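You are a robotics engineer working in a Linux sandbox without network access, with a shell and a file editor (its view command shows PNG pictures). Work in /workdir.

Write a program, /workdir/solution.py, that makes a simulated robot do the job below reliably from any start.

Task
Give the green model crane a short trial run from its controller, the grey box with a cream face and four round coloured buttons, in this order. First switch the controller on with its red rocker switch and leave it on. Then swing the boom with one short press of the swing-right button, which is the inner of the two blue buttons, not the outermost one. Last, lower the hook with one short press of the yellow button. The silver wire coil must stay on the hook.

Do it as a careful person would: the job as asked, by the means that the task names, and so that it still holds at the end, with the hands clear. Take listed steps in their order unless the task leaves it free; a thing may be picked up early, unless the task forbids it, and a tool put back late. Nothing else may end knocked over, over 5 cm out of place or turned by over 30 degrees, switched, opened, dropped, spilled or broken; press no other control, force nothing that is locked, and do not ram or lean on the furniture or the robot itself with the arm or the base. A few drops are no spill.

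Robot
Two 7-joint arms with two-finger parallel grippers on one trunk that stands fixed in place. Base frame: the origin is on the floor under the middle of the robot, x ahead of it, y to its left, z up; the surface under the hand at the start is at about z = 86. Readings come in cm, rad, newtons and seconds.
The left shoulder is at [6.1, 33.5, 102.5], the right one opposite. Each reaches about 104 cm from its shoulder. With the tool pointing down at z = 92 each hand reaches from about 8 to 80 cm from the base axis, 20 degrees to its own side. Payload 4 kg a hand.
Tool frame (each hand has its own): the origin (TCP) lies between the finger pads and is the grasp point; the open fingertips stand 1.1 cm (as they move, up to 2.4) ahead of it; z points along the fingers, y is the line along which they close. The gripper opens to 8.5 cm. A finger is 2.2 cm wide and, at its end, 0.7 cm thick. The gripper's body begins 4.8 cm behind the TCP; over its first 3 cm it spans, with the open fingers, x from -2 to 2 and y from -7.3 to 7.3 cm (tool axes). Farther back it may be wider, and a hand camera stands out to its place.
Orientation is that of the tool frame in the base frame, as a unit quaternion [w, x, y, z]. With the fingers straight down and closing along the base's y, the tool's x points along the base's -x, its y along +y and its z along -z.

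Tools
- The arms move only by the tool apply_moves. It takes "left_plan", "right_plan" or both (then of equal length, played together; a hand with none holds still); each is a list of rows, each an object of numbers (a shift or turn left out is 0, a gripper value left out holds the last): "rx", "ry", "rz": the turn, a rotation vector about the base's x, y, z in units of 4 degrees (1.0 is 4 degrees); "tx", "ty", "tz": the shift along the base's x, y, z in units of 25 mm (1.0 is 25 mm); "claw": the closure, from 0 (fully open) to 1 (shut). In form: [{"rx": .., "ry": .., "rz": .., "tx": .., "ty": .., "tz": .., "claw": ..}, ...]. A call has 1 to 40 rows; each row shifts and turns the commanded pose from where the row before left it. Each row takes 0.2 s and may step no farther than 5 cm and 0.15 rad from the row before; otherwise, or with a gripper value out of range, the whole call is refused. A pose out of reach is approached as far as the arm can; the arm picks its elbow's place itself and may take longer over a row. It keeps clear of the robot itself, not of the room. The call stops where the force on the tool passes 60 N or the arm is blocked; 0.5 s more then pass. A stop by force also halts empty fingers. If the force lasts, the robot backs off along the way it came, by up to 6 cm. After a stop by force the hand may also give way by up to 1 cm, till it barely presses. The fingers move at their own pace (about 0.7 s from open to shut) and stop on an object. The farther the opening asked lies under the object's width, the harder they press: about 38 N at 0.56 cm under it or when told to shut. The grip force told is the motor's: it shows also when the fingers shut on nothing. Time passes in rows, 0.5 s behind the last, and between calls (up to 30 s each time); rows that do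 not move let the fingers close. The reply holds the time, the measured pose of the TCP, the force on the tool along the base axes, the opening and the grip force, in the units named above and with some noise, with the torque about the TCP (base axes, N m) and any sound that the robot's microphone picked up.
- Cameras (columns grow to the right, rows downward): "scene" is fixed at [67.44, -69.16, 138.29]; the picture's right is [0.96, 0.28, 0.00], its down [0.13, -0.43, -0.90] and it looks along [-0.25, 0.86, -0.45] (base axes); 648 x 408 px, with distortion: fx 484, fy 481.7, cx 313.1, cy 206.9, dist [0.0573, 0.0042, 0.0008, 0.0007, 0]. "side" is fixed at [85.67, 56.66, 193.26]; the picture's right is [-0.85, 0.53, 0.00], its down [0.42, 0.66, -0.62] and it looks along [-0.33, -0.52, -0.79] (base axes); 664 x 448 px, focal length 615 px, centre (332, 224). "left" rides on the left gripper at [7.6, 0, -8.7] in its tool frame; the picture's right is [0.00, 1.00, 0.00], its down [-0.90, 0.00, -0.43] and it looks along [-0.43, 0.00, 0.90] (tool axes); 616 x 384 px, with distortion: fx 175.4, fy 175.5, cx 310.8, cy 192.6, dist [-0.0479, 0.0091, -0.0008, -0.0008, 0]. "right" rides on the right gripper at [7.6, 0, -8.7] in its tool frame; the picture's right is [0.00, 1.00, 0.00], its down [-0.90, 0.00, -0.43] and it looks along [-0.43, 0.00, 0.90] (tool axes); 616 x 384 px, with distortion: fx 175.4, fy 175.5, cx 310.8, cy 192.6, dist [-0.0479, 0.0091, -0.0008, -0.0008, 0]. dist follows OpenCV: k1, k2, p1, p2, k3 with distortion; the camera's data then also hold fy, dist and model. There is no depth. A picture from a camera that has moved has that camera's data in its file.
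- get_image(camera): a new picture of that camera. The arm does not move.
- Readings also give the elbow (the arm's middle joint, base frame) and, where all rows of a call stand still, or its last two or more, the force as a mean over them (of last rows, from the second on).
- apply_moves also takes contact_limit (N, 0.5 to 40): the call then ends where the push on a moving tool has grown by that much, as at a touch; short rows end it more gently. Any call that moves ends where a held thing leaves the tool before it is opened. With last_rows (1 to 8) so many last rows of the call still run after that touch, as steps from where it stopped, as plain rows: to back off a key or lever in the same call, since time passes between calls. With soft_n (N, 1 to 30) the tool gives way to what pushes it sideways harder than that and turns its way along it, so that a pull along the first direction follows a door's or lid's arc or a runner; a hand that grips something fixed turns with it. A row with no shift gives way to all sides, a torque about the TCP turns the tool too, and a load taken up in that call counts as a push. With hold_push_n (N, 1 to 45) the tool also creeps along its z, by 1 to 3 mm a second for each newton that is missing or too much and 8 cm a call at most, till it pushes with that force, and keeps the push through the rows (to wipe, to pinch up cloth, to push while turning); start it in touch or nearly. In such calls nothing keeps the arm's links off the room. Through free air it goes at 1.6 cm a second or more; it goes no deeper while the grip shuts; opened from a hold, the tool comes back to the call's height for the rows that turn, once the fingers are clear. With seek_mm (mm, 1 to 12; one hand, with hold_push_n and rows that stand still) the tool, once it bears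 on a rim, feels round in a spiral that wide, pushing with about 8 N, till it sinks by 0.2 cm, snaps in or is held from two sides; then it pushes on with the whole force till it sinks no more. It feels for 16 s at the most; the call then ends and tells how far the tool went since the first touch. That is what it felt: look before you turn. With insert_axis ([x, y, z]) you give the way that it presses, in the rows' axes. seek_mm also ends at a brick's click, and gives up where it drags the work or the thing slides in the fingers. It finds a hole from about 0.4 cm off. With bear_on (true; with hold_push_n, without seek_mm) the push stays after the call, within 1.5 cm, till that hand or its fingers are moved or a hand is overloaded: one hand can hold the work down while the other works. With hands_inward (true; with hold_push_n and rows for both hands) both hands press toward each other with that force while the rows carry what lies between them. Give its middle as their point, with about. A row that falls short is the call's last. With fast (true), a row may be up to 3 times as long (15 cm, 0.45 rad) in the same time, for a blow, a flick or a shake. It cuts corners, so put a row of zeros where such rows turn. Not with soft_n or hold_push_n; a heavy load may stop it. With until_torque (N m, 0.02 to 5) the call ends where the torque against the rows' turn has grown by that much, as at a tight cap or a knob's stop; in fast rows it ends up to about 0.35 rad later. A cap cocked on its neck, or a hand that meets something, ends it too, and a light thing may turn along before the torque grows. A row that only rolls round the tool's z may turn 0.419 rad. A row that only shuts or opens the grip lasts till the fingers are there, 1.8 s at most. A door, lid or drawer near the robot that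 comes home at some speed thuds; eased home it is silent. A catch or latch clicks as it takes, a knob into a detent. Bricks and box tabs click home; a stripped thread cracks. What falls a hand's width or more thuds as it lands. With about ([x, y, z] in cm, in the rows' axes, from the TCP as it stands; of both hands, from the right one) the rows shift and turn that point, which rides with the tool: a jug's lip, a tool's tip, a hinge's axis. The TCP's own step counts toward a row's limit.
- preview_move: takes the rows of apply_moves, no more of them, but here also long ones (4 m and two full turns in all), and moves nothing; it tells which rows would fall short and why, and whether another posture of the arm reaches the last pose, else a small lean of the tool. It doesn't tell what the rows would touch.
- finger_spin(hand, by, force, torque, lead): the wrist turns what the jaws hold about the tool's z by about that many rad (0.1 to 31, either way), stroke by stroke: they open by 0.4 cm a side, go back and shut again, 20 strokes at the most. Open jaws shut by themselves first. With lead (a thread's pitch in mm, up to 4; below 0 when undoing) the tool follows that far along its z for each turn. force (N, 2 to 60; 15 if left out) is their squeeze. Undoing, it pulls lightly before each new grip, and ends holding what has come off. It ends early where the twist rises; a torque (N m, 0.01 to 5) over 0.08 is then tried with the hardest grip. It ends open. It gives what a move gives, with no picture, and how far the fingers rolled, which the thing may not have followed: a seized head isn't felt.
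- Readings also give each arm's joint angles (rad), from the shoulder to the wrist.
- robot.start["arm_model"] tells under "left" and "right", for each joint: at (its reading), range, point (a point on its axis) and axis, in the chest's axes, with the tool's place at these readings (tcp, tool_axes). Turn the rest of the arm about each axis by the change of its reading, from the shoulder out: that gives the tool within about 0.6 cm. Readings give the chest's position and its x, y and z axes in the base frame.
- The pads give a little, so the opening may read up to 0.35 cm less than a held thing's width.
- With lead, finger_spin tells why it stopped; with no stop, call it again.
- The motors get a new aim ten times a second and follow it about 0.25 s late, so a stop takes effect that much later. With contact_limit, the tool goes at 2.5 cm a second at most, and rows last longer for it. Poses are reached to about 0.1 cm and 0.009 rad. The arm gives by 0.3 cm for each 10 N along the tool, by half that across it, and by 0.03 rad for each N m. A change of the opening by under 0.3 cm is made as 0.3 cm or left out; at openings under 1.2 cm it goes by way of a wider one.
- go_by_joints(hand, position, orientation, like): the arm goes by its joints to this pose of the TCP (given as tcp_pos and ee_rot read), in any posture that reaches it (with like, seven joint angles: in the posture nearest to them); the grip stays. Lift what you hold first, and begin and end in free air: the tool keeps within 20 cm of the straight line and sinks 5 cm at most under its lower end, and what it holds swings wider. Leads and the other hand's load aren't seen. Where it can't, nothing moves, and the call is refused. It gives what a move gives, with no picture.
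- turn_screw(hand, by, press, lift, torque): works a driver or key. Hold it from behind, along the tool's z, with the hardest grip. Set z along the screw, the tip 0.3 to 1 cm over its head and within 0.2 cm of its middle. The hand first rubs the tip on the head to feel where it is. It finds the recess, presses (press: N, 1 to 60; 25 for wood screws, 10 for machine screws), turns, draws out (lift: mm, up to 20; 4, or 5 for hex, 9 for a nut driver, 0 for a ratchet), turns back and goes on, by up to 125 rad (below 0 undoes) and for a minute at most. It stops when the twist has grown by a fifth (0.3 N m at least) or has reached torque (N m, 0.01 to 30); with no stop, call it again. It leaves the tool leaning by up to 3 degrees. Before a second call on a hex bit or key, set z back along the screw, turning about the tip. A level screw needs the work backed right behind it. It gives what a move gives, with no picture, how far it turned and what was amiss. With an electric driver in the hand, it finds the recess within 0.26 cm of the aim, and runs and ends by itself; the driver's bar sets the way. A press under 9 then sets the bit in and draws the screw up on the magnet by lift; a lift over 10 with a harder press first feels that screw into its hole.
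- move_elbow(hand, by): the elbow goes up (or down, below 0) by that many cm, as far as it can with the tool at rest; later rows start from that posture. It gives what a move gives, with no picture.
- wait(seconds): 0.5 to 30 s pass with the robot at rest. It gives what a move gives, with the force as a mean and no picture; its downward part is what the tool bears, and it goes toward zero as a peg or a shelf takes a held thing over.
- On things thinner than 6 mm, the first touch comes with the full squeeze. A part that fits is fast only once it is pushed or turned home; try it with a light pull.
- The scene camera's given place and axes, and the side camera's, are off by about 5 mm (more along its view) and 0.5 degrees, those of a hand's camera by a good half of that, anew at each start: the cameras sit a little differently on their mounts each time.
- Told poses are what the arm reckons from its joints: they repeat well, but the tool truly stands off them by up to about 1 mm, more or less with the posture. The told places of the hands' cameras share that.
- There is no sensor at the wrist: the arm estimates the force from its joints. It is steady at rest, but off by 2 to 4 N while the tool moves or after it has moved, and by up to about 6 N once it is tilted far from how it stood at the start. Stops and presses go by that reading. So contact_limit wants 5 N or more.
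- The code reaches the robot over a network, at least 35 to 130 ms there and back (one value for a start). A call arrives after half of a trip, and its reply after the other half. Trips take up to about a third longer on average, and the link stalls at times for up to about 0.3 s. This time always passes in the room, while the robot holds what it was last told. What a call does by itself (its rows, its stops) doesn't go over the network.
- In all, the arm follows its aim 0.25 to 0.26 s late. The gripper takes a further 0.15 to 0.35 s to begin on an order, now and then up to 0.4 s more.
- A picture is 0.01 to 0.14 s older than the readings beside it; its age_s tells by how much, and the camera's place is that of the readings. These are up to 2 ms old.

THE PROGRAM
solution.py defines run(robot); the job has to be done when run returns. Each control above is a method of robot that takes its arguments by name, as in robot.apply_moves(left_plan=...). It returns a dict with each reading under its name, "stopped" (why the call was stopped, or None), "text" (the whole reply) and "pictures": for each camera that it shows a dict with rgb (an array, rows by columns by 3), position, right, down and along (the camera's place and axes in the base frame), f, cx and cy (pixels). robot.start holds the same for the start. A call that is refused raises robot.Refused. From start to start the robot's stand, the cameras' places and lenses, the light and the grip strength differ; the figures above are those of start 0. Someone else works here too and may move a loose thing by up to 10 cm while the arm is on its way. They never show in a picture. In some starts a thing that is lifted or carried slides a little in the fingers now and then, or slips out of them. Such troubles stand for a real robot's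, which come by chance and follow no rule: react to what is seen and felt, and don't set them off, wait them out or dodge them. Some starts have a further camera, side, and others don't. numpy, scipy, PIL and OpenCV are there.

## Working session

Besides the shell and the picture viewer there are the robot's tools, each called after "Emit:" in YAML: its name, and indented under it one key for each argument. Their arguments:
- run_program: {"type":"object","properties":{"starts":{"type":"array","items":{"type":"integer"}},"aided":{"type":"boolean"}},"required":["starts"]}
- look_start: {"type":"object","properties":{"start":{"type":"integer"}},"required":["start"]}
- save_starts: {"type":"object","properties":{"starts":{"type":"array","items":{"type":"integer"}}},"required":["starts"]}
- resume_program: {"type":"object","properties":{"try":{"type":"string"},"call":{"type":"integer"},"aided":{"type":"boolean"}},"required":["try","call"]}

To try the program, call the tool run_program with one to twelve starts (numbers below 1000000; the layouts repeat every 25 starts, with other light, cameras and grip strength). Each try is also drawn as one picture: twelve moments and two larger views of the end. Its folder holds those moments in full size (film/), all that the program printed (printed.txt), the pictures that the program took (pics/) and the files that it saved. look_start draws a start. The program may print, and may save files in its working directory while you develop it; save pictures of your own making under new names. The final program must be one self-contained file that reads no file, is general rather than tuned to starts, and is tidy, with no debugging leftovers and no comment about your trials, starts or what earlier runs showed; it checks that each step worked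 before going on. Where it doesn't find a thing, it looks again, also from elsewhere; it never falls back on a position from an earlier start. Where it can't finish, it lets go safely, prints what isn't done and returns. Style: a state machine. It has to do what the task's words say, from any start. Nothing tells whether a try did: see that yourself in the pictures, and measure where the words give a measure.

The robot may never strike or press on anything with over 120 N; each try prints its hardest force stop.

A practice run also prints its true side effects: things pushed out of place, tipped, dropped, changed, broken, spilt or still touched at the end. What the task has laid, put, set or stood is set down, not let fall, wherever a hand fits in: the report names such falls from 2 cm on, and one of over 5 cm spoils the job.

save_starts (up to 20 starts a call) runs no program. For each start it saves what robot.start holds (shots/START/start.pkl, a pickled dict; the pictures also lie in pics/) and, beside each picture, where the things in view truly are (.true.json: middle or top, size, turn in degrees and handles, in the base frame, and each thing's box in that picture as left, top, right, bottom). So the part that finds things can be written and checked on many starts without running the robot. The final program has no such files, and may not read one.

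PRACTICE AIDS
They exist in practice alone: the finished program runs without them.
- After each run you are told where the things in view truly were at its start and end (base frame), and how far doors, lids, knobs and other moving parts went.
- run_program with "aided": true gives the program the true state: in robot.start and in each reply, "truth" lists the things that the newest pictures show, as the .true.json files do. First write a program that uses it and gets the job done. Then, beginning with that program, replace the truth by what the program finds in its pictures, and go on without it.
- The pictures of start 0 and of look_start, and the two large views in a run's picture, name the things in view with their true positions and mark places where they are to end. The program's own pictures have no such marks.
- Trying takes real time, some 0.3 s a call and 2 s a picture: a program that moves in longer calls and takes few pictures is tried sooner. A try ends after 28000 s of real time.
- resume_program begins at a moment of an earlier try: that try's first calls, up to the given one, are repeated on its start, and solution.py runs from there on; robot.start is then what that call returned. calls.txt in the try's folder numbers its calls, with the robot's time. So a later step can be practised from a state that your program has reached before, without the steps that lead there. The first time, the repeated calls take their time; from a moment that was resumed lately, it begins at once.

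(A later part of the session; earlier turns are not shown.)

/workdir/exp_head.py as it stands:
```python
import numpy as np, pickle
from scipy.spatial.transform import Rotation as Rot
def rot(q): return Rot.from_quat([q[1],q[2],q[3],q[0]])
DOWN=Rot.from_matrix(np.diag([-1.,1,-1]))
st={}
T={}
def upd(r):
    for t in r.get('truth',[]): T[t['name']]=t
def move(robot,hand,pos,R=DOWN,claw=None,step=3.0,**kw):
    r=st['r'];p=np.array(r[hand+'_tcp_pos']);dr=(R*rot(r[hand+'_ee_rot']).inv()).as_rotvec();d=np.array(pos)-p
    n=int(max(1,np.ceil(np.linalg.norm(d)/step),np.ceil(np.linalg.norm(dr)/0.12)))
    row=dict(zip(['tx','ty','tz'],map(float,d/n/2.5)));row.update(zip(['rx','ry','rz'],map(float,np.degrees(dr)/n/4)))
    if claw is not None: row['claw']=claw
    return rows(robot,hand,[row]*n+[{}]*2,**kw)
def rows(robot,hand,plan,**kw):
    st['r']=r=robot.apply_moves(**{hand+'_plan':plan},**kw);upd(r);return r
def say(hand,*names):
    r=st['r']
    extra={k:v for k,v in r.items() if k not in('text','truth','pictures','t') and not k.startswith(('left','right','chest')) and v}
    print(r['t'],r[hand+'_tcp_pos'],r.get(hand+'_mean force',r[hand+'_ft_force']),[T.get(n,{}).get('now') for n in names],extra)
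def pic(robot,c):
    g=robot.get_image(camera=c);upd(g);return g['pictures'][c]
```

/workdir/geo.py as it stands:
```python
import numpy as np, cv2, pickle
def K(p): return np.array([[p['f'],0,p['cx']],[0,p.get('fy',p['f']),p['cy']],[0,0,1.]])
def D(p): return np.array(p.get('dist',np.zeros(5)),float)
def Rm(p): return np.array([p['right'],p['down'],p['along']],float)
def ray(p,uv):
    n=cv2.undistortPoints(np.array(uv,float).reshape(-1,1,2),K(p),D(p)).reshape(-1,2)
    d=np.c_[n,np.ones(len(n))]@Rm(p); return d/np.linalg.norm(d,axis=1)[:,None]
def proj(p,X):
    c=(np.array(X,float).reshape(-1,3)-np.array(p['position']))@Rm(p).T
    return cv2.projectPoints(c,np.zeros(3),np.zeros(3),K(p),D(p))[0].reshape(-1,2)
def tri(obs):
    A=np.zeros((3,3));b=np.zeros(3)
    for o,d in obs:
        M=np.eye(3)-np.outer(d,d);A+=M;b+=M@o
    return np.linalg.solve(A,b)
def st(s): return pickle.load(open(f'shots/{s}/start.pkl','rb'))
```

Emit:
run_program:
  starts: [0,1,2,3]
  aided: true

```text
start 0: the program ran to its end; ended at 28 s after 17 calls; force stops 0; side effects: none; picture: runs/005_start0/film.png
truly, at the start (base frame, cm): crane power switch middle [62.9, 7.3, 90.3], turned to -12.0 degrees (shut -12.0, open 12.0); swing right button middle [59.2, 4.4, 90.3], slid to -0.0 (shut 0.0, open 0.3); hook down button middle [59.2, -3.0, 90.3], slid to -0.0 (shut 0.0, open 0.3); solder coil middle [67.3, -20.5, 91.7], turned -118.0 degrees; swing left button middle [59.2, 7.4, 90.3], slid to -0.0 (shut 0.0, open 0.3); hook up button middle [59.2, 0.0, 90.3], slid to -0.0 (shut 0.0, open 0.3); speed dial middle [62.7, -2.5, 90.7], turned to -0.0 degrees (shut -60.0, open 60.0); crane hook middle [67.3, -20.5, 93.7], turned to -0.0 degrees (shut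 -100.0, open 100.0); crane controller middle [60.8, 2.2, 88.0], turned -90.0 degrees; control cable middle [61.7, -12.7, 86.3]; crane controller cord middle [56.7, 35.1, 87.0]; connector box middle [65.2, -20.9, 88.0], turned -85.0 degrees; blue shop towel middle [42.3, 46.3, 86.1], its own corners [[31.6, 56.0, 86.2], [32.4, 36.2, 86.1], [52.3, 37.0, 86.1], [51.5, 56.7, 86.2]], 100% lying open; practice circuit board middle [66.8, 22.0, 86.5], turned -90.0 degrees; crane boom middle [72.0, -25.4, 95.2], turned to -0.0 degrees (shut 0.0, open 360.0); driver board middle [67.2, -18.1, 87.0], turned -90.0 degrees
truly, at the end (base frame, cm): crane power switch middle [62.9, 7.1, 90.3], turned to 12.0 degrees (shut -12.0, open 12.0); swing right button middle [59.2, 4.4, 90.3], slid to -0.0 (shut 0.0, open 0.3); hook down button middle [59.2, -3.0, 90.3], slid to -0.0 (shut 0.0, open 0.3); solder coil middle [67.5, -20.3, 91.5], turned -119.0 degrees; speed dial middle [62.7, -2.5, 90.7], turned to -0.0 degrees (shut -60.0, open 60.0); hook up button middle [59.2, 0.0, 90.3], slid to -0.0 (shut 0.0, open 0.3); crane controller middle [60.8, 2.2, 88.0], turned -90.0 degrees; swing left button middle [59.2, 7.4, 90.3], slid to -0.0 (shut 0.0, open 0.3); hoist line middle [67.5, -20.3, 96.1], slid to 0.19 (shut -4.4, open 6.9); crane hook middle [67.5, -20.3, 93.5], turned to -0.0 degrees (shut -100.0, open 100.0); control cable middle [61.7, -12.7, 86.3]; paper clip middle [70.2, -5.2, 86.0], turned -61.0 degrees; connector box middle [65.2, -20.9, 88.0], turned -85.0 degrees; crane boom middle [72.0, -25.4, 95.2], turned to -1.3 degrees (shut 0.0, open 360.0); driver board middle [67.2, -18.1, 87.0], turned -90.0 degrees; dark red supply wire middle [69.9, -20.7, 88.7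]
truly, parts that move: crane power switch turns from -12 (shut) to 12 (open) degrees: -12 at the start, -12 to 12 on the way, 12 at the end; swing right button slides from 0 (shut) to 3 (open) mm: -0 at the start, -0 to -0 on the way, -0 at the end; hook down button slides from 0 (shut) to 3 (open) mm: -0 at the start, -0 to -0 on the way, -0 at the end; swing left button slides from 0 (shut) to 3 (open) mm: -0 at the start, -0 to -0 on the way, -0 at the end; hook up button slides from 0 (shut) to 3 (open) mm: -0 at the start, -0 to -0 on the way, -0 at the end; speed dial turns from -60 (shut) to 60 (open) degrees: -0 at the start, -0 to -0 on the way, -0 at the end; crane hook turns from -100 (shut) to 100 (open) degrees: -0 at the start, -0 to -0 on the way, -0 at the end; crane boom turns from 0 (shut) to 360 (open) degrees: -0 at the start, -1.3 to -0 on the way, -1.3 at the end
[('crane boom', -0.0, [72.0, -25.4, 95.2]), ('hoist line', 0.0, [67.3, -20.5, 96.3]), ('solder coil', None, [67.3, -20.5, 91.7]), ('crane hook', -0.0, [67.3, -20.5, 93.7])]
12.2 [62.89, 6.2, 92.95] [-0.3, -0.8, 3.2] [12.0] {'stopped': "stopped in row 12 (left hand): the force on the tool changed by as much as was asked; the commanded pose now lies on the row's line, as far along as the tool got", 'heard': 'click', 'stopped in row 12 (left hand)': "the force on the tool changed by as much as was asked; the commanded pose now lies on the row's line, as far along as the tool got"}
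16.0 [59.17, 4.37, 93.54] [-0.33, -0.25, 0.55] [-0.0] {}
17.2 [59.14, 4.37, 94.78] [0.4, -0.7, -0.5] [-0.0] {'heard': 'click'}
[('crane boom', -1.3, [72.0, -25.4, 95.2]), ('hoist line', 0.0, [67.4, -20.4, 96.3]), ('solder coil', None, [67.4, -20.4, 91.7]), ('crane hook', -0.0, [67.4, -20.4, 93.7])]
23.5 [59.26, -3.0, 93.66] [0.83, -0.31, -0.27] [-0.0] {}
24.6 [59.23, -2.99, 94.85] [1.4, -0.1, -1.2] [-0.0] {'heard': 'click'}
[('crane boom', -1.3, [72.0, -25.4, 95.2]), ('hoist line', 0.19, [67.5, -20.3, 96.1]), ('solder coil', None, [67.5, -20.3, 91.5]), ('crane hook', -0.0, [67.5, -20.3, 93.5])]
0

start 1: the program ran to its end; ended at 30 s after 17 calls; force stops 0; side effects: none; picture: runs/005_start1/film.png
truly, at the start (base frame, cm): crane power switch middle [62.9, 2.3, 90.3], turned to -12.0 degrees (shut -12.0, open 12.0); swing right button middle [59.2, -0.6, 90.3], slid to -0.0 (shut 0.0, open 0.3); hook down button middle [59.2, -8.0, 90.3], slid to -0.0 (shut 0.0, open 0.3); solder coil middle [67.3, -25.5, 91.7], turned -118.0 degrees; hook up button middle [59.2, -5.0, 90.3], slid to -0.0 (shut 0.0, open 0.3); speed dial middle [62.7, -7.5, 90.7], turned to -0.0 degrees (shut -60.0, open 60.0); swing left button middle [59.2, 2.4, 90.3], slid to -0.0 (shut 0.0, open 0.3); hoist line middle [67.3, -25.5, 96.3], slid to 0.0 (shut -4.4, open 6.9); crane controller middle [60.8, -2.8, 88.0], turned -90.0 degrees; control cable middle [61.7, -17.7, 86.3]; crane hook middle [67.3, -25.5, 93.7], turned to -0.0 degrees (shut -100.0, open 100.0); crane controller cord middle [56.7, 30.1, 87.0]; connector box middle [65.2, -25.9, 88.0], turned -85.0 degrees
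truly, at the end (base frame, cm): crane power switch middle [62.9, 2.1, 90.3], turned to 12.0 degrees (shut -12.0, open 12.0); swing right button middle [59.2, -0.6, 90.3], slid to -0.0 (shut 0.0, open 0.3); hook down button middle [59.2, -8.0, 90.3], slid to -0.0 (shut 0.0, open 0.3); solder coil middle [69.0, -24.3, 90.9], turned -133.0 degrees; speed dial middle [62.7, -7.5, 90.7], turned to 0.0 degrees (shut -60.0, open 60.0); hook up button middle [59.2, -5.0, 90.3], slid to -0.0 (shut 0.0, open 0.3); crane controller middle [60.8, -2.8, 88.0], turned -90.0 degrees; swing left button middle [59.2, 2.4, 90.3], slid to -0.0 (shut 0.0, open 0.3); control cable middle [61.7, -17.7, 86.3]; hoist line middle [69.0, -24.3, 95.5], slid to 0.84 (shut -4.4, open 6.9); paper clip middle [70.2, -10.2, 86.0], turned -61.0 degrees; connector box middle [65.2, -25.9, 88.0], turned -85.0 degrees; crane hook middle [69.0, -24.3, 92.9], turned to -0.1 degrees (shut -100.0, open 100.0); crane boom middle [72.1, -30.2, 95.2], turned to -15.5 degrees (shut 0.0, open 360.0); driver board middle [67.2, -23.1, 87.0], turned -90.0 degrees; dark red supply wire middle [69.9, -25.7, 88.7]
truly, parts that move: crane power switch turns from -12 (shut) to 12 (open) degrees: -12 at the start, -12 to 12 on the way, 12 at the end; swing right button slides from 0 (shut) to 3 (open) mm: -0 at the start, -0 to -0 on the way, -0 at the end; hook down button slides from 0 (shut) to 3 (open) mm: -0 at the start, -0 to -0 on the way, -0 at the end; hook up button slides from 0 (shut) to 3 (open) mm: -0 at the start, -0 to -0 on the way, -0 at the end; speed dial turns from -60 (shut) to 60 (open) degrees: -0 at the start, -0 to -0 on the way, 0 at the end; swing left button slides from 0 (shut) to 3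 (open) mm: -0 at the start, -0 to -0 on the way, -0 at the end; hoist line slides from -44 (shut) to 69 (open) mm: 0 at the start, 0 to 8.4 on the way, 8.4 at the end; crane hook turns from -100 (shut) to 100 (open) degrees: -0 at the start, -0.1 to -0 on the way, -0.1 at the end
[('crane boom', -0.0, [72.0, -30.4, 95.2]), ('hoist line', 0.0, [67.3, -25.5, 96.3]), ('solder coil', None, [67.3, -25.5, 91.7]), ('crane hook', -0.0, [67.3, -25.5, 93.7])]
12.6 [62.89, 1.13, 92.99] [0.8, -1.2, 2.3] [12.0] {'stopped': "stopped in row 12 (left hand): the force on the tool changed by as much as was asked; the commanded pose now lies on the row's line, as far along as the tool got", 'heard': 'click', 'stopped in row 12 (left hand)': "the force on the tool changed by as much as was asked; the commanded pose now lies on the row's line, as far along as the tool got"}
16.5 [59.19, -0.61, 93.54] [0.68, -0.1, 0.03] [-0.0] {}
18.0 [59.18, -0.63, 94.74] [0.5, -0.8, -0.5] [-0.0] {'heard': 'click, click'}
[('crane boom', -15.5, [72.1, -30.2, 95.2]), ('hoist line', 0.0, [68.9, -24.3, 96.3]), ('solder coil', None, [68.9, -24.3, 91.7]), ('crane hook', -0.1, [68.9, -24.3, 93.7])]
24.4 [59.17, -8.0, 93.59] [0.49, -0.28, 0.24] [-0.0] {}
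26.0 [59.17, -8.01, 94.86] [0.4, -0.1, 0.4] [-0.0] {'heard': 'click, click'}
[('crane boom', -15.5, [72.1, -30.2, 95.2]), ('hoist line', 0.84, [69.0, -24.3, 95.5]), ('solder coil', None, [69.0, -24.3, 90.9]), ('crane hook', -0.1, [69.0, -24.3, 92.9])]
2

start 2: the program ran to its end; ended at 30 s after 17 calls; force stops 0; side effects: none; picture: runs/005_start2/film.png
truly, at the start (base frame, cm): crane power switch middle [67.9, 7.3, 90.3], turned to -12.0 degrees (shut -12.0, open 12.0); swing right button middle [64.2, 4.4, 90.3], slid to -0.0 (shut 0.0, open 0.3); hook down button middle [64.2, -3.0, 90.3], slid to -0.0 (shut 0.0, open 0.3); solder coil middle [72.3, -20.5, 91.7], turned -118.0 degrees; hook up button middle [64.2, 0.0, 90.3], slid to -0.0 (shut 0.0, open 0.3); speed dial middle [67.7, -2.5, 90.7], turned to -0.0 degrees (shut -60.0, open 60.0); crane hook middle [72.3, -20.5, 93.7], turned to -0.0 degrees (shut -100.0, open 100.0); control cable middle [66.7, -12.7, 86.3]; connector box middle [70.2, -20.9, 88.0], turned -85.0 degrees; crane controller middle [65.8, 2.2, 88.0], turned -90.0 degrees; swing left button middle [64.2, 7.4, 90.3], slid to -0.0 (shut 0.0, open 0.3); blue shop towel middle [47.3, 46.3, 86.1], its own corners [[36.6, 56.0, 86.2], [37.4, 36.2, 86.1], [57.3, 37.0, 86.1], [56.5, 56.7, 86.2]], 100% lying open; crane controller cord middle [61.7, 35.1, 87.0]; driver board middle [72.2, -18.1, 87.0], turned -90.0 degrees; crane boom middle [77.0, -25.4, 95.2], turned to -0.0 degrees (shut 0.0, open 360.0); dark red supply wire middle [74.9, -20.6, 88.7]
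truly, at the end (base frame, cm): crane power switch middle [67.9, 7.1, 90.3], turned to 12.0 degrees (shut -12.0, open 12.0); swing right button middle [64.2, 4.4, 90.3], slid to -0.0 (shut 0.0, open 0.3); hook down button middle [64.2, -3.0, 90.3], slid to -0.0 (shut 0.0, open 0.3); solder coil middle [74.7, -18.9, 90.6], turned -139.0 degrees; hook up button middle [64.2, 0.0, 90.3], slid to -0.0 (shut 0.0, open 0.3); speed dial middle [67.7, -2.5, 90.7], turned to -0.0 degrees (shut -60.0, open 60.0); crane controller middle [65.8, 2.2, 88.0], turned -90.0 degrees; swing left button middle [64.2, 7.4, 90.3], slid to -0.0 (shut 0.0, open 0.3); control cable middle [66.7, -12.7, 86.3]; paper clip middle [75.2, -5.2, 86.0], turned -61.0 degrees; connector box middle [70.2, -20.9, 88.0], turned -85.0 degrees; crane hook middle [74.7, -18.9, 92.6], turned to -0.1 degrees (shut -100.0, open 100.0); crane boom middle [77.2, -25.2, 95.2], turned to -21.0 degrees (shut 0.0, open 360.0); driver board middle [72.2, -18.1, 87.0], turned -90.0 degrees; dark red supply wire middle [74.9, -20.6, 88.7]; servo lead middle [76.4, -20.3, 89.3]
truly, parts that move: crane power switch turns from -12 (shut) to 12 (open) degrees: -12 at the start, -12 to 12 on the way, 12 at the end; swing right button slides from 0 (shut) to 3 (open) mm: -0 at the start, -0 to -0 on the way, -0 at the end; hook down button slides from 0 (shut) to 3 (open) mm: -0 at the start, -0 to -0 on the way, -0 at the end; hook up button slides from 0 (shut) to 3 (open) mm: -0 at the start, -0 to -0 on the way, -0 at the end; speed dial turns from -60 (shut) to 60 (open) degrees: -0 at the start, -0 to -0 on the way, -0 at the end; crane hook turns from -100 (shut) to 100 (open) degrees: -0 at the start, -0.1 to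 -0 on the way, -0.1 at the end; swing left button slides from 0 (shut) to 3 (open) mm: -0 at the start, -0 to -0 on the way, -0 at the end; crane boom turns from 0 (shut) to 360 (open) degrees: -0 at the start, -21 to -0 on the way, -21 at the end
[('crane boom', -0.0, [77.0, -25.4, 95.2]), ('hoist line', 0.0, [72.3, -20.5, 96.3]), ('solder coil', None, [72.3, -20.5, 91.7]), ('crane hook', -0.0, [72.3, -20.5, 93.7])]
12.4 [67.96, 6.12, 92.97] [-0.3, -1.1, 2.5] [12.0] {'stopped': "stopped in row 13 (left hand): the force on the tool changed by as much as was asked; the commanded pose now lies on the row's line, as far along as the tool got", 'heard': 'click', 'stopped in row 13 (left hand)': "the force on the tool changed by as much as was asked; the commanded pose now lies on the row's line, as far along as the tool got"}
16.4 [64.27, 4.39, 93.6] [-0.22, -0.41, 0.47] [-0.0] {}
18.2 [64.24, 4.39, 94.87] [0.2, -0.4, -2.2] [-0.0] {'heard': 'click, click'}
[('crane boom', -21.0, [77.2, -25.2, 95.2]), ('hoist line', 0.0, [74.6, -18.9, 96.3]), ('solder coil', None, [74.6, -18.9, 91.7]), ('crane hook', -0.1, [74.6, -18.9, 93.7])]
24.6 [64.21, -3.05, 93.59] [-0.42, -0.24, 0.93] [-0.0] {}
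26.4 [64.2, -2.98, 94.75] [-0.1, -1.0, -0.5] [-0.0] {'heard': 'click, click'}
[('crane boom', -21.0, [77.2, -25.2, 95.2]), ('hoist line', 0.0, [74.6, -18.9, 96.3]), ('solder coil', None, [74.7, -18.9, 90.6]), ('crane hook', -0.1, [74.7, -18.9, 92.6])]
3

start 3: the program ran to its end; ended at 31 s after 17 calls; force stops 0; side effects: none; picture: runs/005_start3/film.png
truly, at the start (base frame, cm): crane power switch middle [67.9, 2.3, 90.3], turned to -12.0 degrees (shut -12.0, open 12.0); swing right button middle [64.2, -0.6, 90.3], slid to -0.0 (shut 0.0, open 0.3); hook down button middle [64.2, -8.0, 90.3], slid to -0.0 (shut 0.0, open 0.3); solder coil middle [72.3, -25.5, 91.7], turned -118.0 degrees; swing left button middle [64.2, 2.4, 90.3], slid to -0.0 (shut 0.0, open 0.3); crane controller cord middle [61.7, 30.1, 87.0]; hook up button middle [64.2, -5.0, 90.3], slid to -0.0 (shut 0.0, open 0.3); blue shop towel middle [47.3, 41.3, 86.1], its own corners [[36.6, 51.0, 86.2], [37.4, 31.2, 86.1], [57.3, 32.0, 86.1], [56.5, 51.7, 86.2]], 100% lying open; crane controller middle [65.8, -2.8, 88.0], turned -90.0 degrees; practice circuit board middle [71.8, 17.0, 86.5], turned -90.0 degrees; speed dial middle [67.7, -7.5, 90.7], turned to -0.0 degrees (shut -60.0, open 60.0); heat dial middle [80.9, 18.5, 92.9], turned to -60.0 degrees (shut -60.0, open 60.0); soldering station switch middle [80.9, 24.0, 92.5], turned to -12.0 degrees (shut -12.0, open 12.0)
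truly, at the end (base frame, cm): crane power switch middle [67.9, 2.1, 90.3], turned to 12.0 degrees (shut -12.0, open 12.0); swing right button middle [64.2, -0.6, 90.3], slid to -0.0 (shut 0.0, open 0.3); hook down button middle [64.2, -8.0, 90.3], slid to -0.0 (shut 0.0, open 0.3); solder coil middle [76.4, -23.4, 91.7], turned -153.0 degrees; hook up button middle [64.2, -5.0, 90.3], slid to -0.0 (shut 0.0, open 0.3); speed dial middle [67.7, -7.5, 90.7], turned to 0.0 degrees (shut -60.0, open 60.0); crane controller middle [65.8, -2.8, 88.0], turned -90.0 degrees; swing left button middle [64.2, 2.4, 90.3], slid to -0.0 (shut 0.0, open 0.3); connector box middle [70.2, -25.9, 88.0], turned -85.0 degrees; control cable middle [66.7, -17.7, 86.3]; paper clip middle [75.2, -10.2, 86.0], turned -61.0 degrees; driver board middle [72.2, -23.1, 87.0], turned -90.0 degrees; crane boom middle [77.4, -30.1, 95.2], turned to -35.3 degrees (shut 0.0, open 360.0); dark red supply wire middle [74.9, -25.6, 88.7]; servo lead middle [76.4, -25.3, 89.3]; model crane middle [76.4, -32.0, 89.8], turned -90.0 degrees
truly, parts that move: crane power switch turns from -12 (shut) to 12 (open) degrees: -12 at the start, -12 to 12 on the way, 12 at the end; swing right button slides from 0 (shut) to 3 (open) mm: -0 at the start, -0 to -0 on the way, -0 at the end; hook down button slides from 0 (shut) to 3 (open) mm: -0 at the start, -0 to -0 on the way, -0 at the end; swing left button slides from 0 (shut) to 3 (open) mm: -0 at the start, -0 to -0 on the way, -0 at the end; hook up button slides from 0 (shut) to 3 (open) mm: -0 at the start, -0 to -0 on the way, -0 at the end; speed dial turns from -60 (shut) to 60 (open) degrees: -0 at the start, -0 to -0 on the way, 0 at the end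; heat dial turns from -60 (shut) to 60 (open) degrees: -60 at the start, -60 to -60 on the way, -60 at the end; soldering station switch turns from -12 (shut) to 12 (open) degrees: -12 at the start, -12 to -12 on the way, -12 at the end
[('crane boom', -0.0, [77.0, -30.4, 95.2]), ('hoist line', 0.0, [72.3, -25.5, 96.3]), ('solder coil', None, [72.3, -25.5, 91.7]), ('crane hook', -0.0, [72.3, -25.5, 93.7])]
12.4 [67.92, 1.11, 92.99] [-0.2, -0.8, 2.5] [12.0] {'stopped': "stopped in row 12 (left hand): the force on the tool changed by as much as was asked; the commanded pose now lies on the row's line, as far along as the tool got", 'heard': 'click', 'stopped in row 12 (left hand)': "the force on the tool changed by as much as was asked; the commanded pose now lies on the row's line, as far along as the tool got"}
16.5 [64.17, -0.6, 93.54] [0.29, 0.39, 0.34] [-0.0] {}
18.6 [64.17, -0.55, 94.72] [0.3, 0.4, 2.3] [-0.0] {'heard': 'click, click'}
[('crane boom', -35.3, [77.4, -30.1, 95.2]), ('hoist line', 0.0, [76.4, -23.4, 96.3]), ('solder coil', None, [76.4, -23.4, 91.7]), ('crane hook', -0.1, [76.4, -23.4, 93.7])]
24.5 [63.97, -6.18, 94.53] [-0.7, -0.6, 0.0] [-0.0] {}
27.6 [63.86, -6.16, 95.74] [-1.6, -1.1, -1.6] [-0.0] {}
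[('crane boom', -35.3, [77.4, -30.1, 95.2]), ('hoist line', 0.0, [76.4, -23.4, 96.3]), ('solder coil', None, [76.4, -23.4, 91.7]), ('crane hook', -0.1, [76.4, -23.4, 93.7])]
5
```

```bash
cd /workdir; python3 -c "
import pickle,cv2,numpy as np
rows=[]
for s in (1,2):
    o=pickle.load(open(f'runs/005_start{s}/out.pkl','rb'))
    rows.append(np.hstack([cv2.resize(o[i]['rgb'][110:310,230:400,::-1][::-1,::-1],None,fx=3,fy=3,interpolation=cv2.INTER_CUBIC) for i in (0,1,2)]))
cv2.imwrite('v/a.png',np.vstack(rows))
"
cat exp_head.py > solution.py; cat >> solution.py <<'E'
def prev(robot,hand,pos,R):
    r=st['r'];p=np.array(r[hand+'_tcp_pos']);dr=(R*rot(r[hand+'_ee_rot']).inv()).as_rotvec();d=np.array(pos)-p
    row=dict(zip(['tx','ty','tz'],map(float,d/2.5)));row.update(zip(['rx','ry','rz'],map(float,np.degrees(dr)/4)))
    g=robot.preview_move(**{hand+'_plan':[row]});print({k:v for k,v in g.items() if k not in('truth',)})
def run(robot):
    st['r']=robot.start;upd(robot.start)
    c=np.array(T['crane controller']['centre']);out=[]
    b=np.array(T['hook down button']['centre'])
    for a in (0,15): prev(robot,'left',b+[0,0,3],Rot.from_euler('y',-a,degrees=True)*DOWN)
    h=np.array(T['solder coil']['centre'])
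    for yaw,tilt,back,z in((0,50,10,96),(-25,55,9,96),(20,55,9,96),(-40,60,9,96)):
        Y=Rot.from_euler('z',yaw,degrees=True);R=Y*Rot.from_euler('y',-tilt,degrees=True)*DOWN
        p=h+Y.apply([-back-2,0,0]);p[2]=z
        r=move(robot,'right',p,R=R);say('right');print(p,r['right_joint angles'],r['right_elbow'])
        out.append(pic(robot,'right'))
    pickle.dump(out,open('out.pkl','wb'))
E
```

```text
(no output)
```

View /workdir/v/a.png

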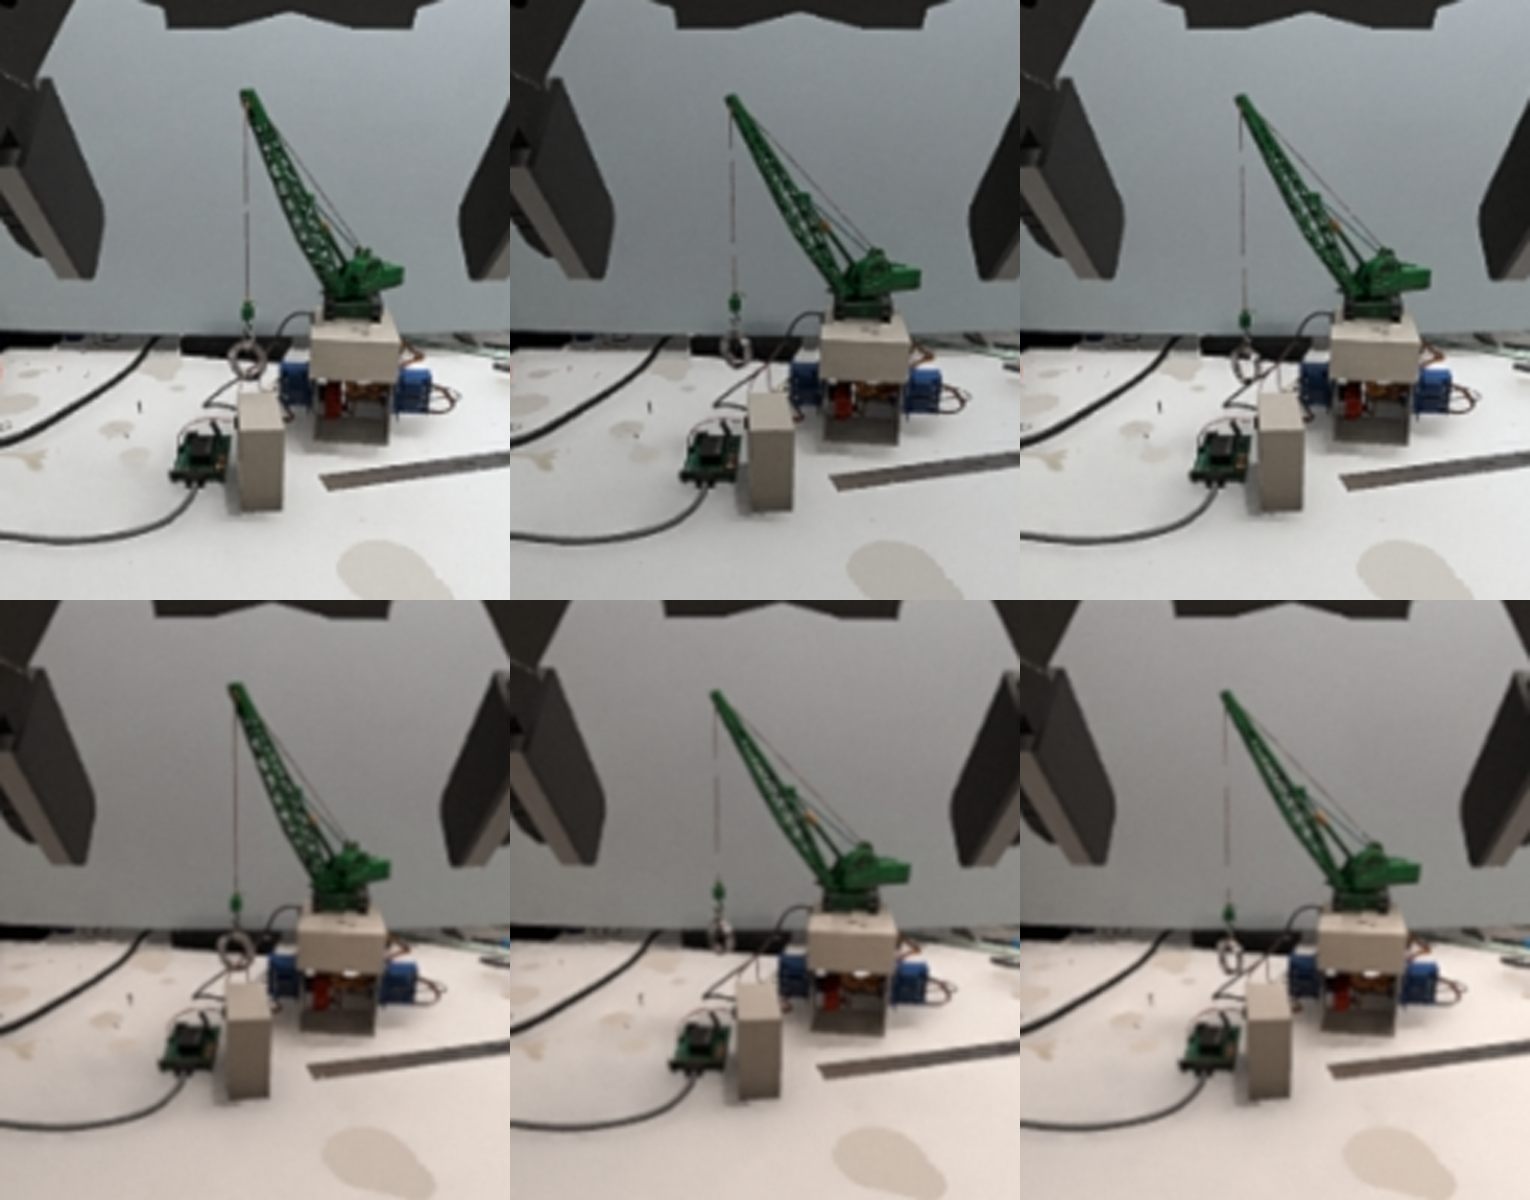

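Emit:
run_program:
  starts: [3]
  aided: true

```text
start 3: the program ran to its end; ended at 11 s after 10 calls; force stops 0; side effects: none; picture: runs/006_start3/film.png
truly, at the start (base frame, cm): crane power switch middle [67.9, 2.3, 90.3], turned to -12.0 degrees (shut -12.0, open 12.0); swing right button middle [64.2, -0.6, 90.3], slid to -0.0 (shut 0.0, open 0.3); hook down button middle [64.2, -8.0, 90.3], slid to -0.0 (shut 0.0, open 0.3); solder coil middle [72.3, -25.5, 91.7], turned -118.0 degrees; swing left button middle [64.2, 2.4, 90.3], slid to -0.0 (shut 0.0, open 0.3); crane controller cord middle [61.7, 30.1, 87.0]; hook up button middle [64.2, -5.0, 90.3], slid to -0.0 (shut 0.0, open 0.3); blue shop towel middle [47.3, 41.3, 86.1], its own corners [[36.6, 51.0, 86.2], [37.4, 31.2, 86.1], [57.3, 32.0, 86.1], [56.5, 51.7, 86.2]], 100% lying open; crane controller middle [65.8, -2.8, 88.0], turned -90.0 degrees; practice circuit board middle [71.8, 17.0, 86.5], turned -90.0 degrees; speed dial middle [67.7, -7.5, 90.7], turned to -0.0 degrees (shut -60.0, open 60.0); heat dial middle [80.9, 18.5, 92.9], turned to -60.0 degrees (shut -60.0, open 60.0); soldering station switch middle [80.9, 24.0, 92.5], turned to -12.0 degrees (shut -12.0, open 12.0)
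truly, at the end (base frame, cm): crane power switch middle [67.9, 2.3, 90.3], turned to -12.0 degrees (shut -12.0, open 12.0); swing right button middle [64.2, -0.6, 90.3], slid to -0.0 (shut 0.0, open 0.3); hook down button middle [64.2, -8.0, 90.3], slid to -0.0 (shut 0.0, open 0.3); solder coil middle [72.3, -25.5, 91.7], turned -118.0 degrees; control cable middle [66.7, -17.7, 86.3]; hoist line middle [72.3, -25.5, 96.3], slid to 0.0 (shut -4.4, open 6.9); crane hook middle [72.3, -25.5, 93.7], turned to -0.0 degrees (shut -100.0, open 100.0); connector box middle [70.2, -25.9, 88.0], turned -85.0 degrees; red wire middle [72.5, -23.1, 87.9]; speed dial middle [67.7, -7.5, 90.7], turned to -0.0 degrees (shut -60.0, open 60.0); driver board middle [72.2, -23.1, 87.0], turned -90.0 degrees; hook up button middle [64.2, -5.0, 90.3], slid to -0.0 (shut 0.0, open 0.3); dark red supply wire middle [74.9, -25.6, 88.7]; servo lead middle [76.4, -25.3, 89.3]; paper clip middle [75.2, -10.2, 86.0], turned -61.0 degrees; crane controller middle [65.8, -2.8, 88.0], turned -90.0 degrees
truly, parts that move: crane power switch turns from -12 (shut) to 12 (open) degrees: -12 at the start, -12 to -12 on the way, -12 at the end; swing right button slides from 0 (shut) to 3 (open) mm: -0 at the start, -0 to -0 on the way, -0 at the end; hook down button slides from 0 (shut) to 3 (open) mm: -0 at the start, -0 to -0 on the way, -0 at the end; swing left button slides from 0 (shut) to 3 (open) mm: -0 at the start, -0 to -0 on the way, -0 at the end; hook up button slides from 0 (shut) to 3 (open) mm: -0 at the start, -0 to -0 on the way, -0 at the end; speed dial turns from -60 (shut) to 60 (open) degrees: -0 at the start, -0 to -0 on the way, -0 at the end; heat dial turns from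 -60 (shut) to 60 (open) degrees: -60 at the start, -60 to -60 on the way, -60 at the end; soldering station switch turns from -12 (shut) to 12 (open) degrees: -12 at the start, -12 to -12 on the way, -12 at the end
{'stopped': None, 'text': 'left hand would fall short: row 1 (row 1: joint 4 at its end (1 is at the shoulder); short by 1.2 cm and 0.0 rad; no clear posture reaches the last pose from here; it does with the tool turned by [0.0, -0.262, 0.0] rad about the base axes)', 'left hand would fall short': 'row 1 (row 1: joint 4 at its end (1 is at the shoulder); short by 1.2 cm and 0.0 rad; no clear posture reaches the last pose from here; it does with the tool turned by [0.0, -0.262, 0.0] rad about the base axes)', 'pictures': {}}
{'stopped': None, 'text': 'every row is in reach', 'every row is in reach': '', 'pictures': {}}
3.7 [60.31, -25.45, 96.0] [-1.6, 1.15, 1.74] [] {}
[ 60.3 -25.5  96. ] [0.913, 0.44, 0.892, 2.231, 0.579, -0.307, 2.281] [17.89, -18.9, 140.29]
5.5 [62.39, -20.81, 95.99] [-0.62, 1.6, 0.61] [] {}
[ 62.33061434 -20.85119912  96.        ] [1.351, 0.834, 1.197, 1.981, 0.105, 0.133, 2.019] [13.79, -2.42, 130.28]
8.0 [61.96, -29.29, 96.04] [-2.45, -1.42, 1.61] [] {}
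[ 61.96338117 -29.26222158  96.        ] [0.349, 0.466, 0.668, 2.222, 1.052, -0.787, 2.374] [24.32, -27.1, 139.91]
10.8 [63.88, -18.41, 95.97] [-1.66, 1.95, 1.25] [] {}
[ 63.87351113 -18.42933629  96.        ] [1.389, 1.103, 1.312, 1.7, -0.103, 0.527, 1.915] [13.8, 4.01, 120.9]
```

```bash
cd /workdir; python3 -c "
import pickle,cv2,numpy as np
o=pickle.load(open(f'runs/006_start3/out.pkl','rb'))
cv2.imwrite('v/a.png',np.hstack([cv2.resize(o[i]['rgb'][90:310,230:390,::-1][::-1,::-1],None,fx=2.6,fy=2.6,interpolation=cv2.INTER_CUBIC) for i in range(4)]))
"
```

```text
(no output)
```

View /workdir/v/a.png

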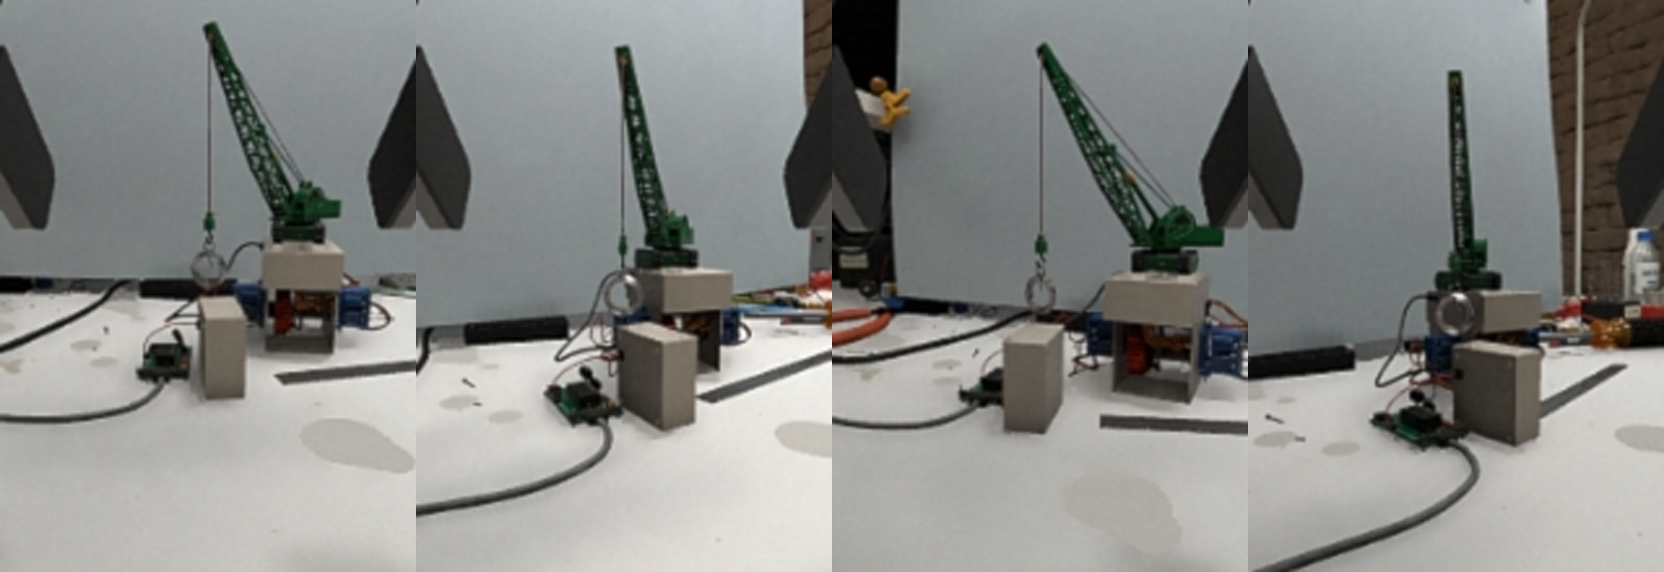

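```bash
cd /workdir; python3 -c "
from geo import *
print({(c,p.get('model'),tuple(np.round(p.get('dist',[]),3))) for s in range(13) for c,p in st(s)['pictures'].items()})
o=pickle.load(open('runs/003_start0/out.pkl','rb'))
ims=[]
for p,z in ((o[1],90.0),(o[2],90.0),(o[2],90.6)):
    a,b=np.meshgrid(np.arange(5.5,-5.5,-.02),np.arange(9,-9,-.02),indexing='ij')
    X=np.stack([a+60.8,b+2.2,a*0+z],-1)
    uv=proj(p,X).reshape(*a.shape,2).astype(np.float32)
    im=cv2.remap(p['rgb'],uv[...,0],uv[...,1],cv2.INTER_CUBIC)[:,:,::-1].copy()
    for (x,y) in((-1.6,5.2),(-1.6,2.2),(-1.6,-2.2),(-1.6,-5.2),(2.1,5.0),(1.9,-4.7),(2.1,2.2),(4.7,8.1),(-4.7,8.1),(4.7,-8.1),(-4.7,-8.1)):
        cv2.drawMarker(im,(int((9-y)*50),int((5.5-x)*50)),(255,0,255),cv2.MARKER_CROSS,50,1)
    ims.append(im)
cv2.imwrite('v/a.png',np.hstack(ims[1:]))
"
```

```text
{('side', None, ()), ('scene', 'radial', (np.float64(0.057), np.float64(0.004), np.float64(0.001), np.float64(0.001), np.float64(0.0))), ('left', 'radial', (np.float64(-0.048), np.float64(0.009), np.float64(-0.001), np.float64(-0.001), np.float64(0.0))), ('right', 'radial', (np.float64(-0.048), np.float64(0.009), np.float64(-0.001), np.float64(-0.001), np.float64(0.0)))}
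```

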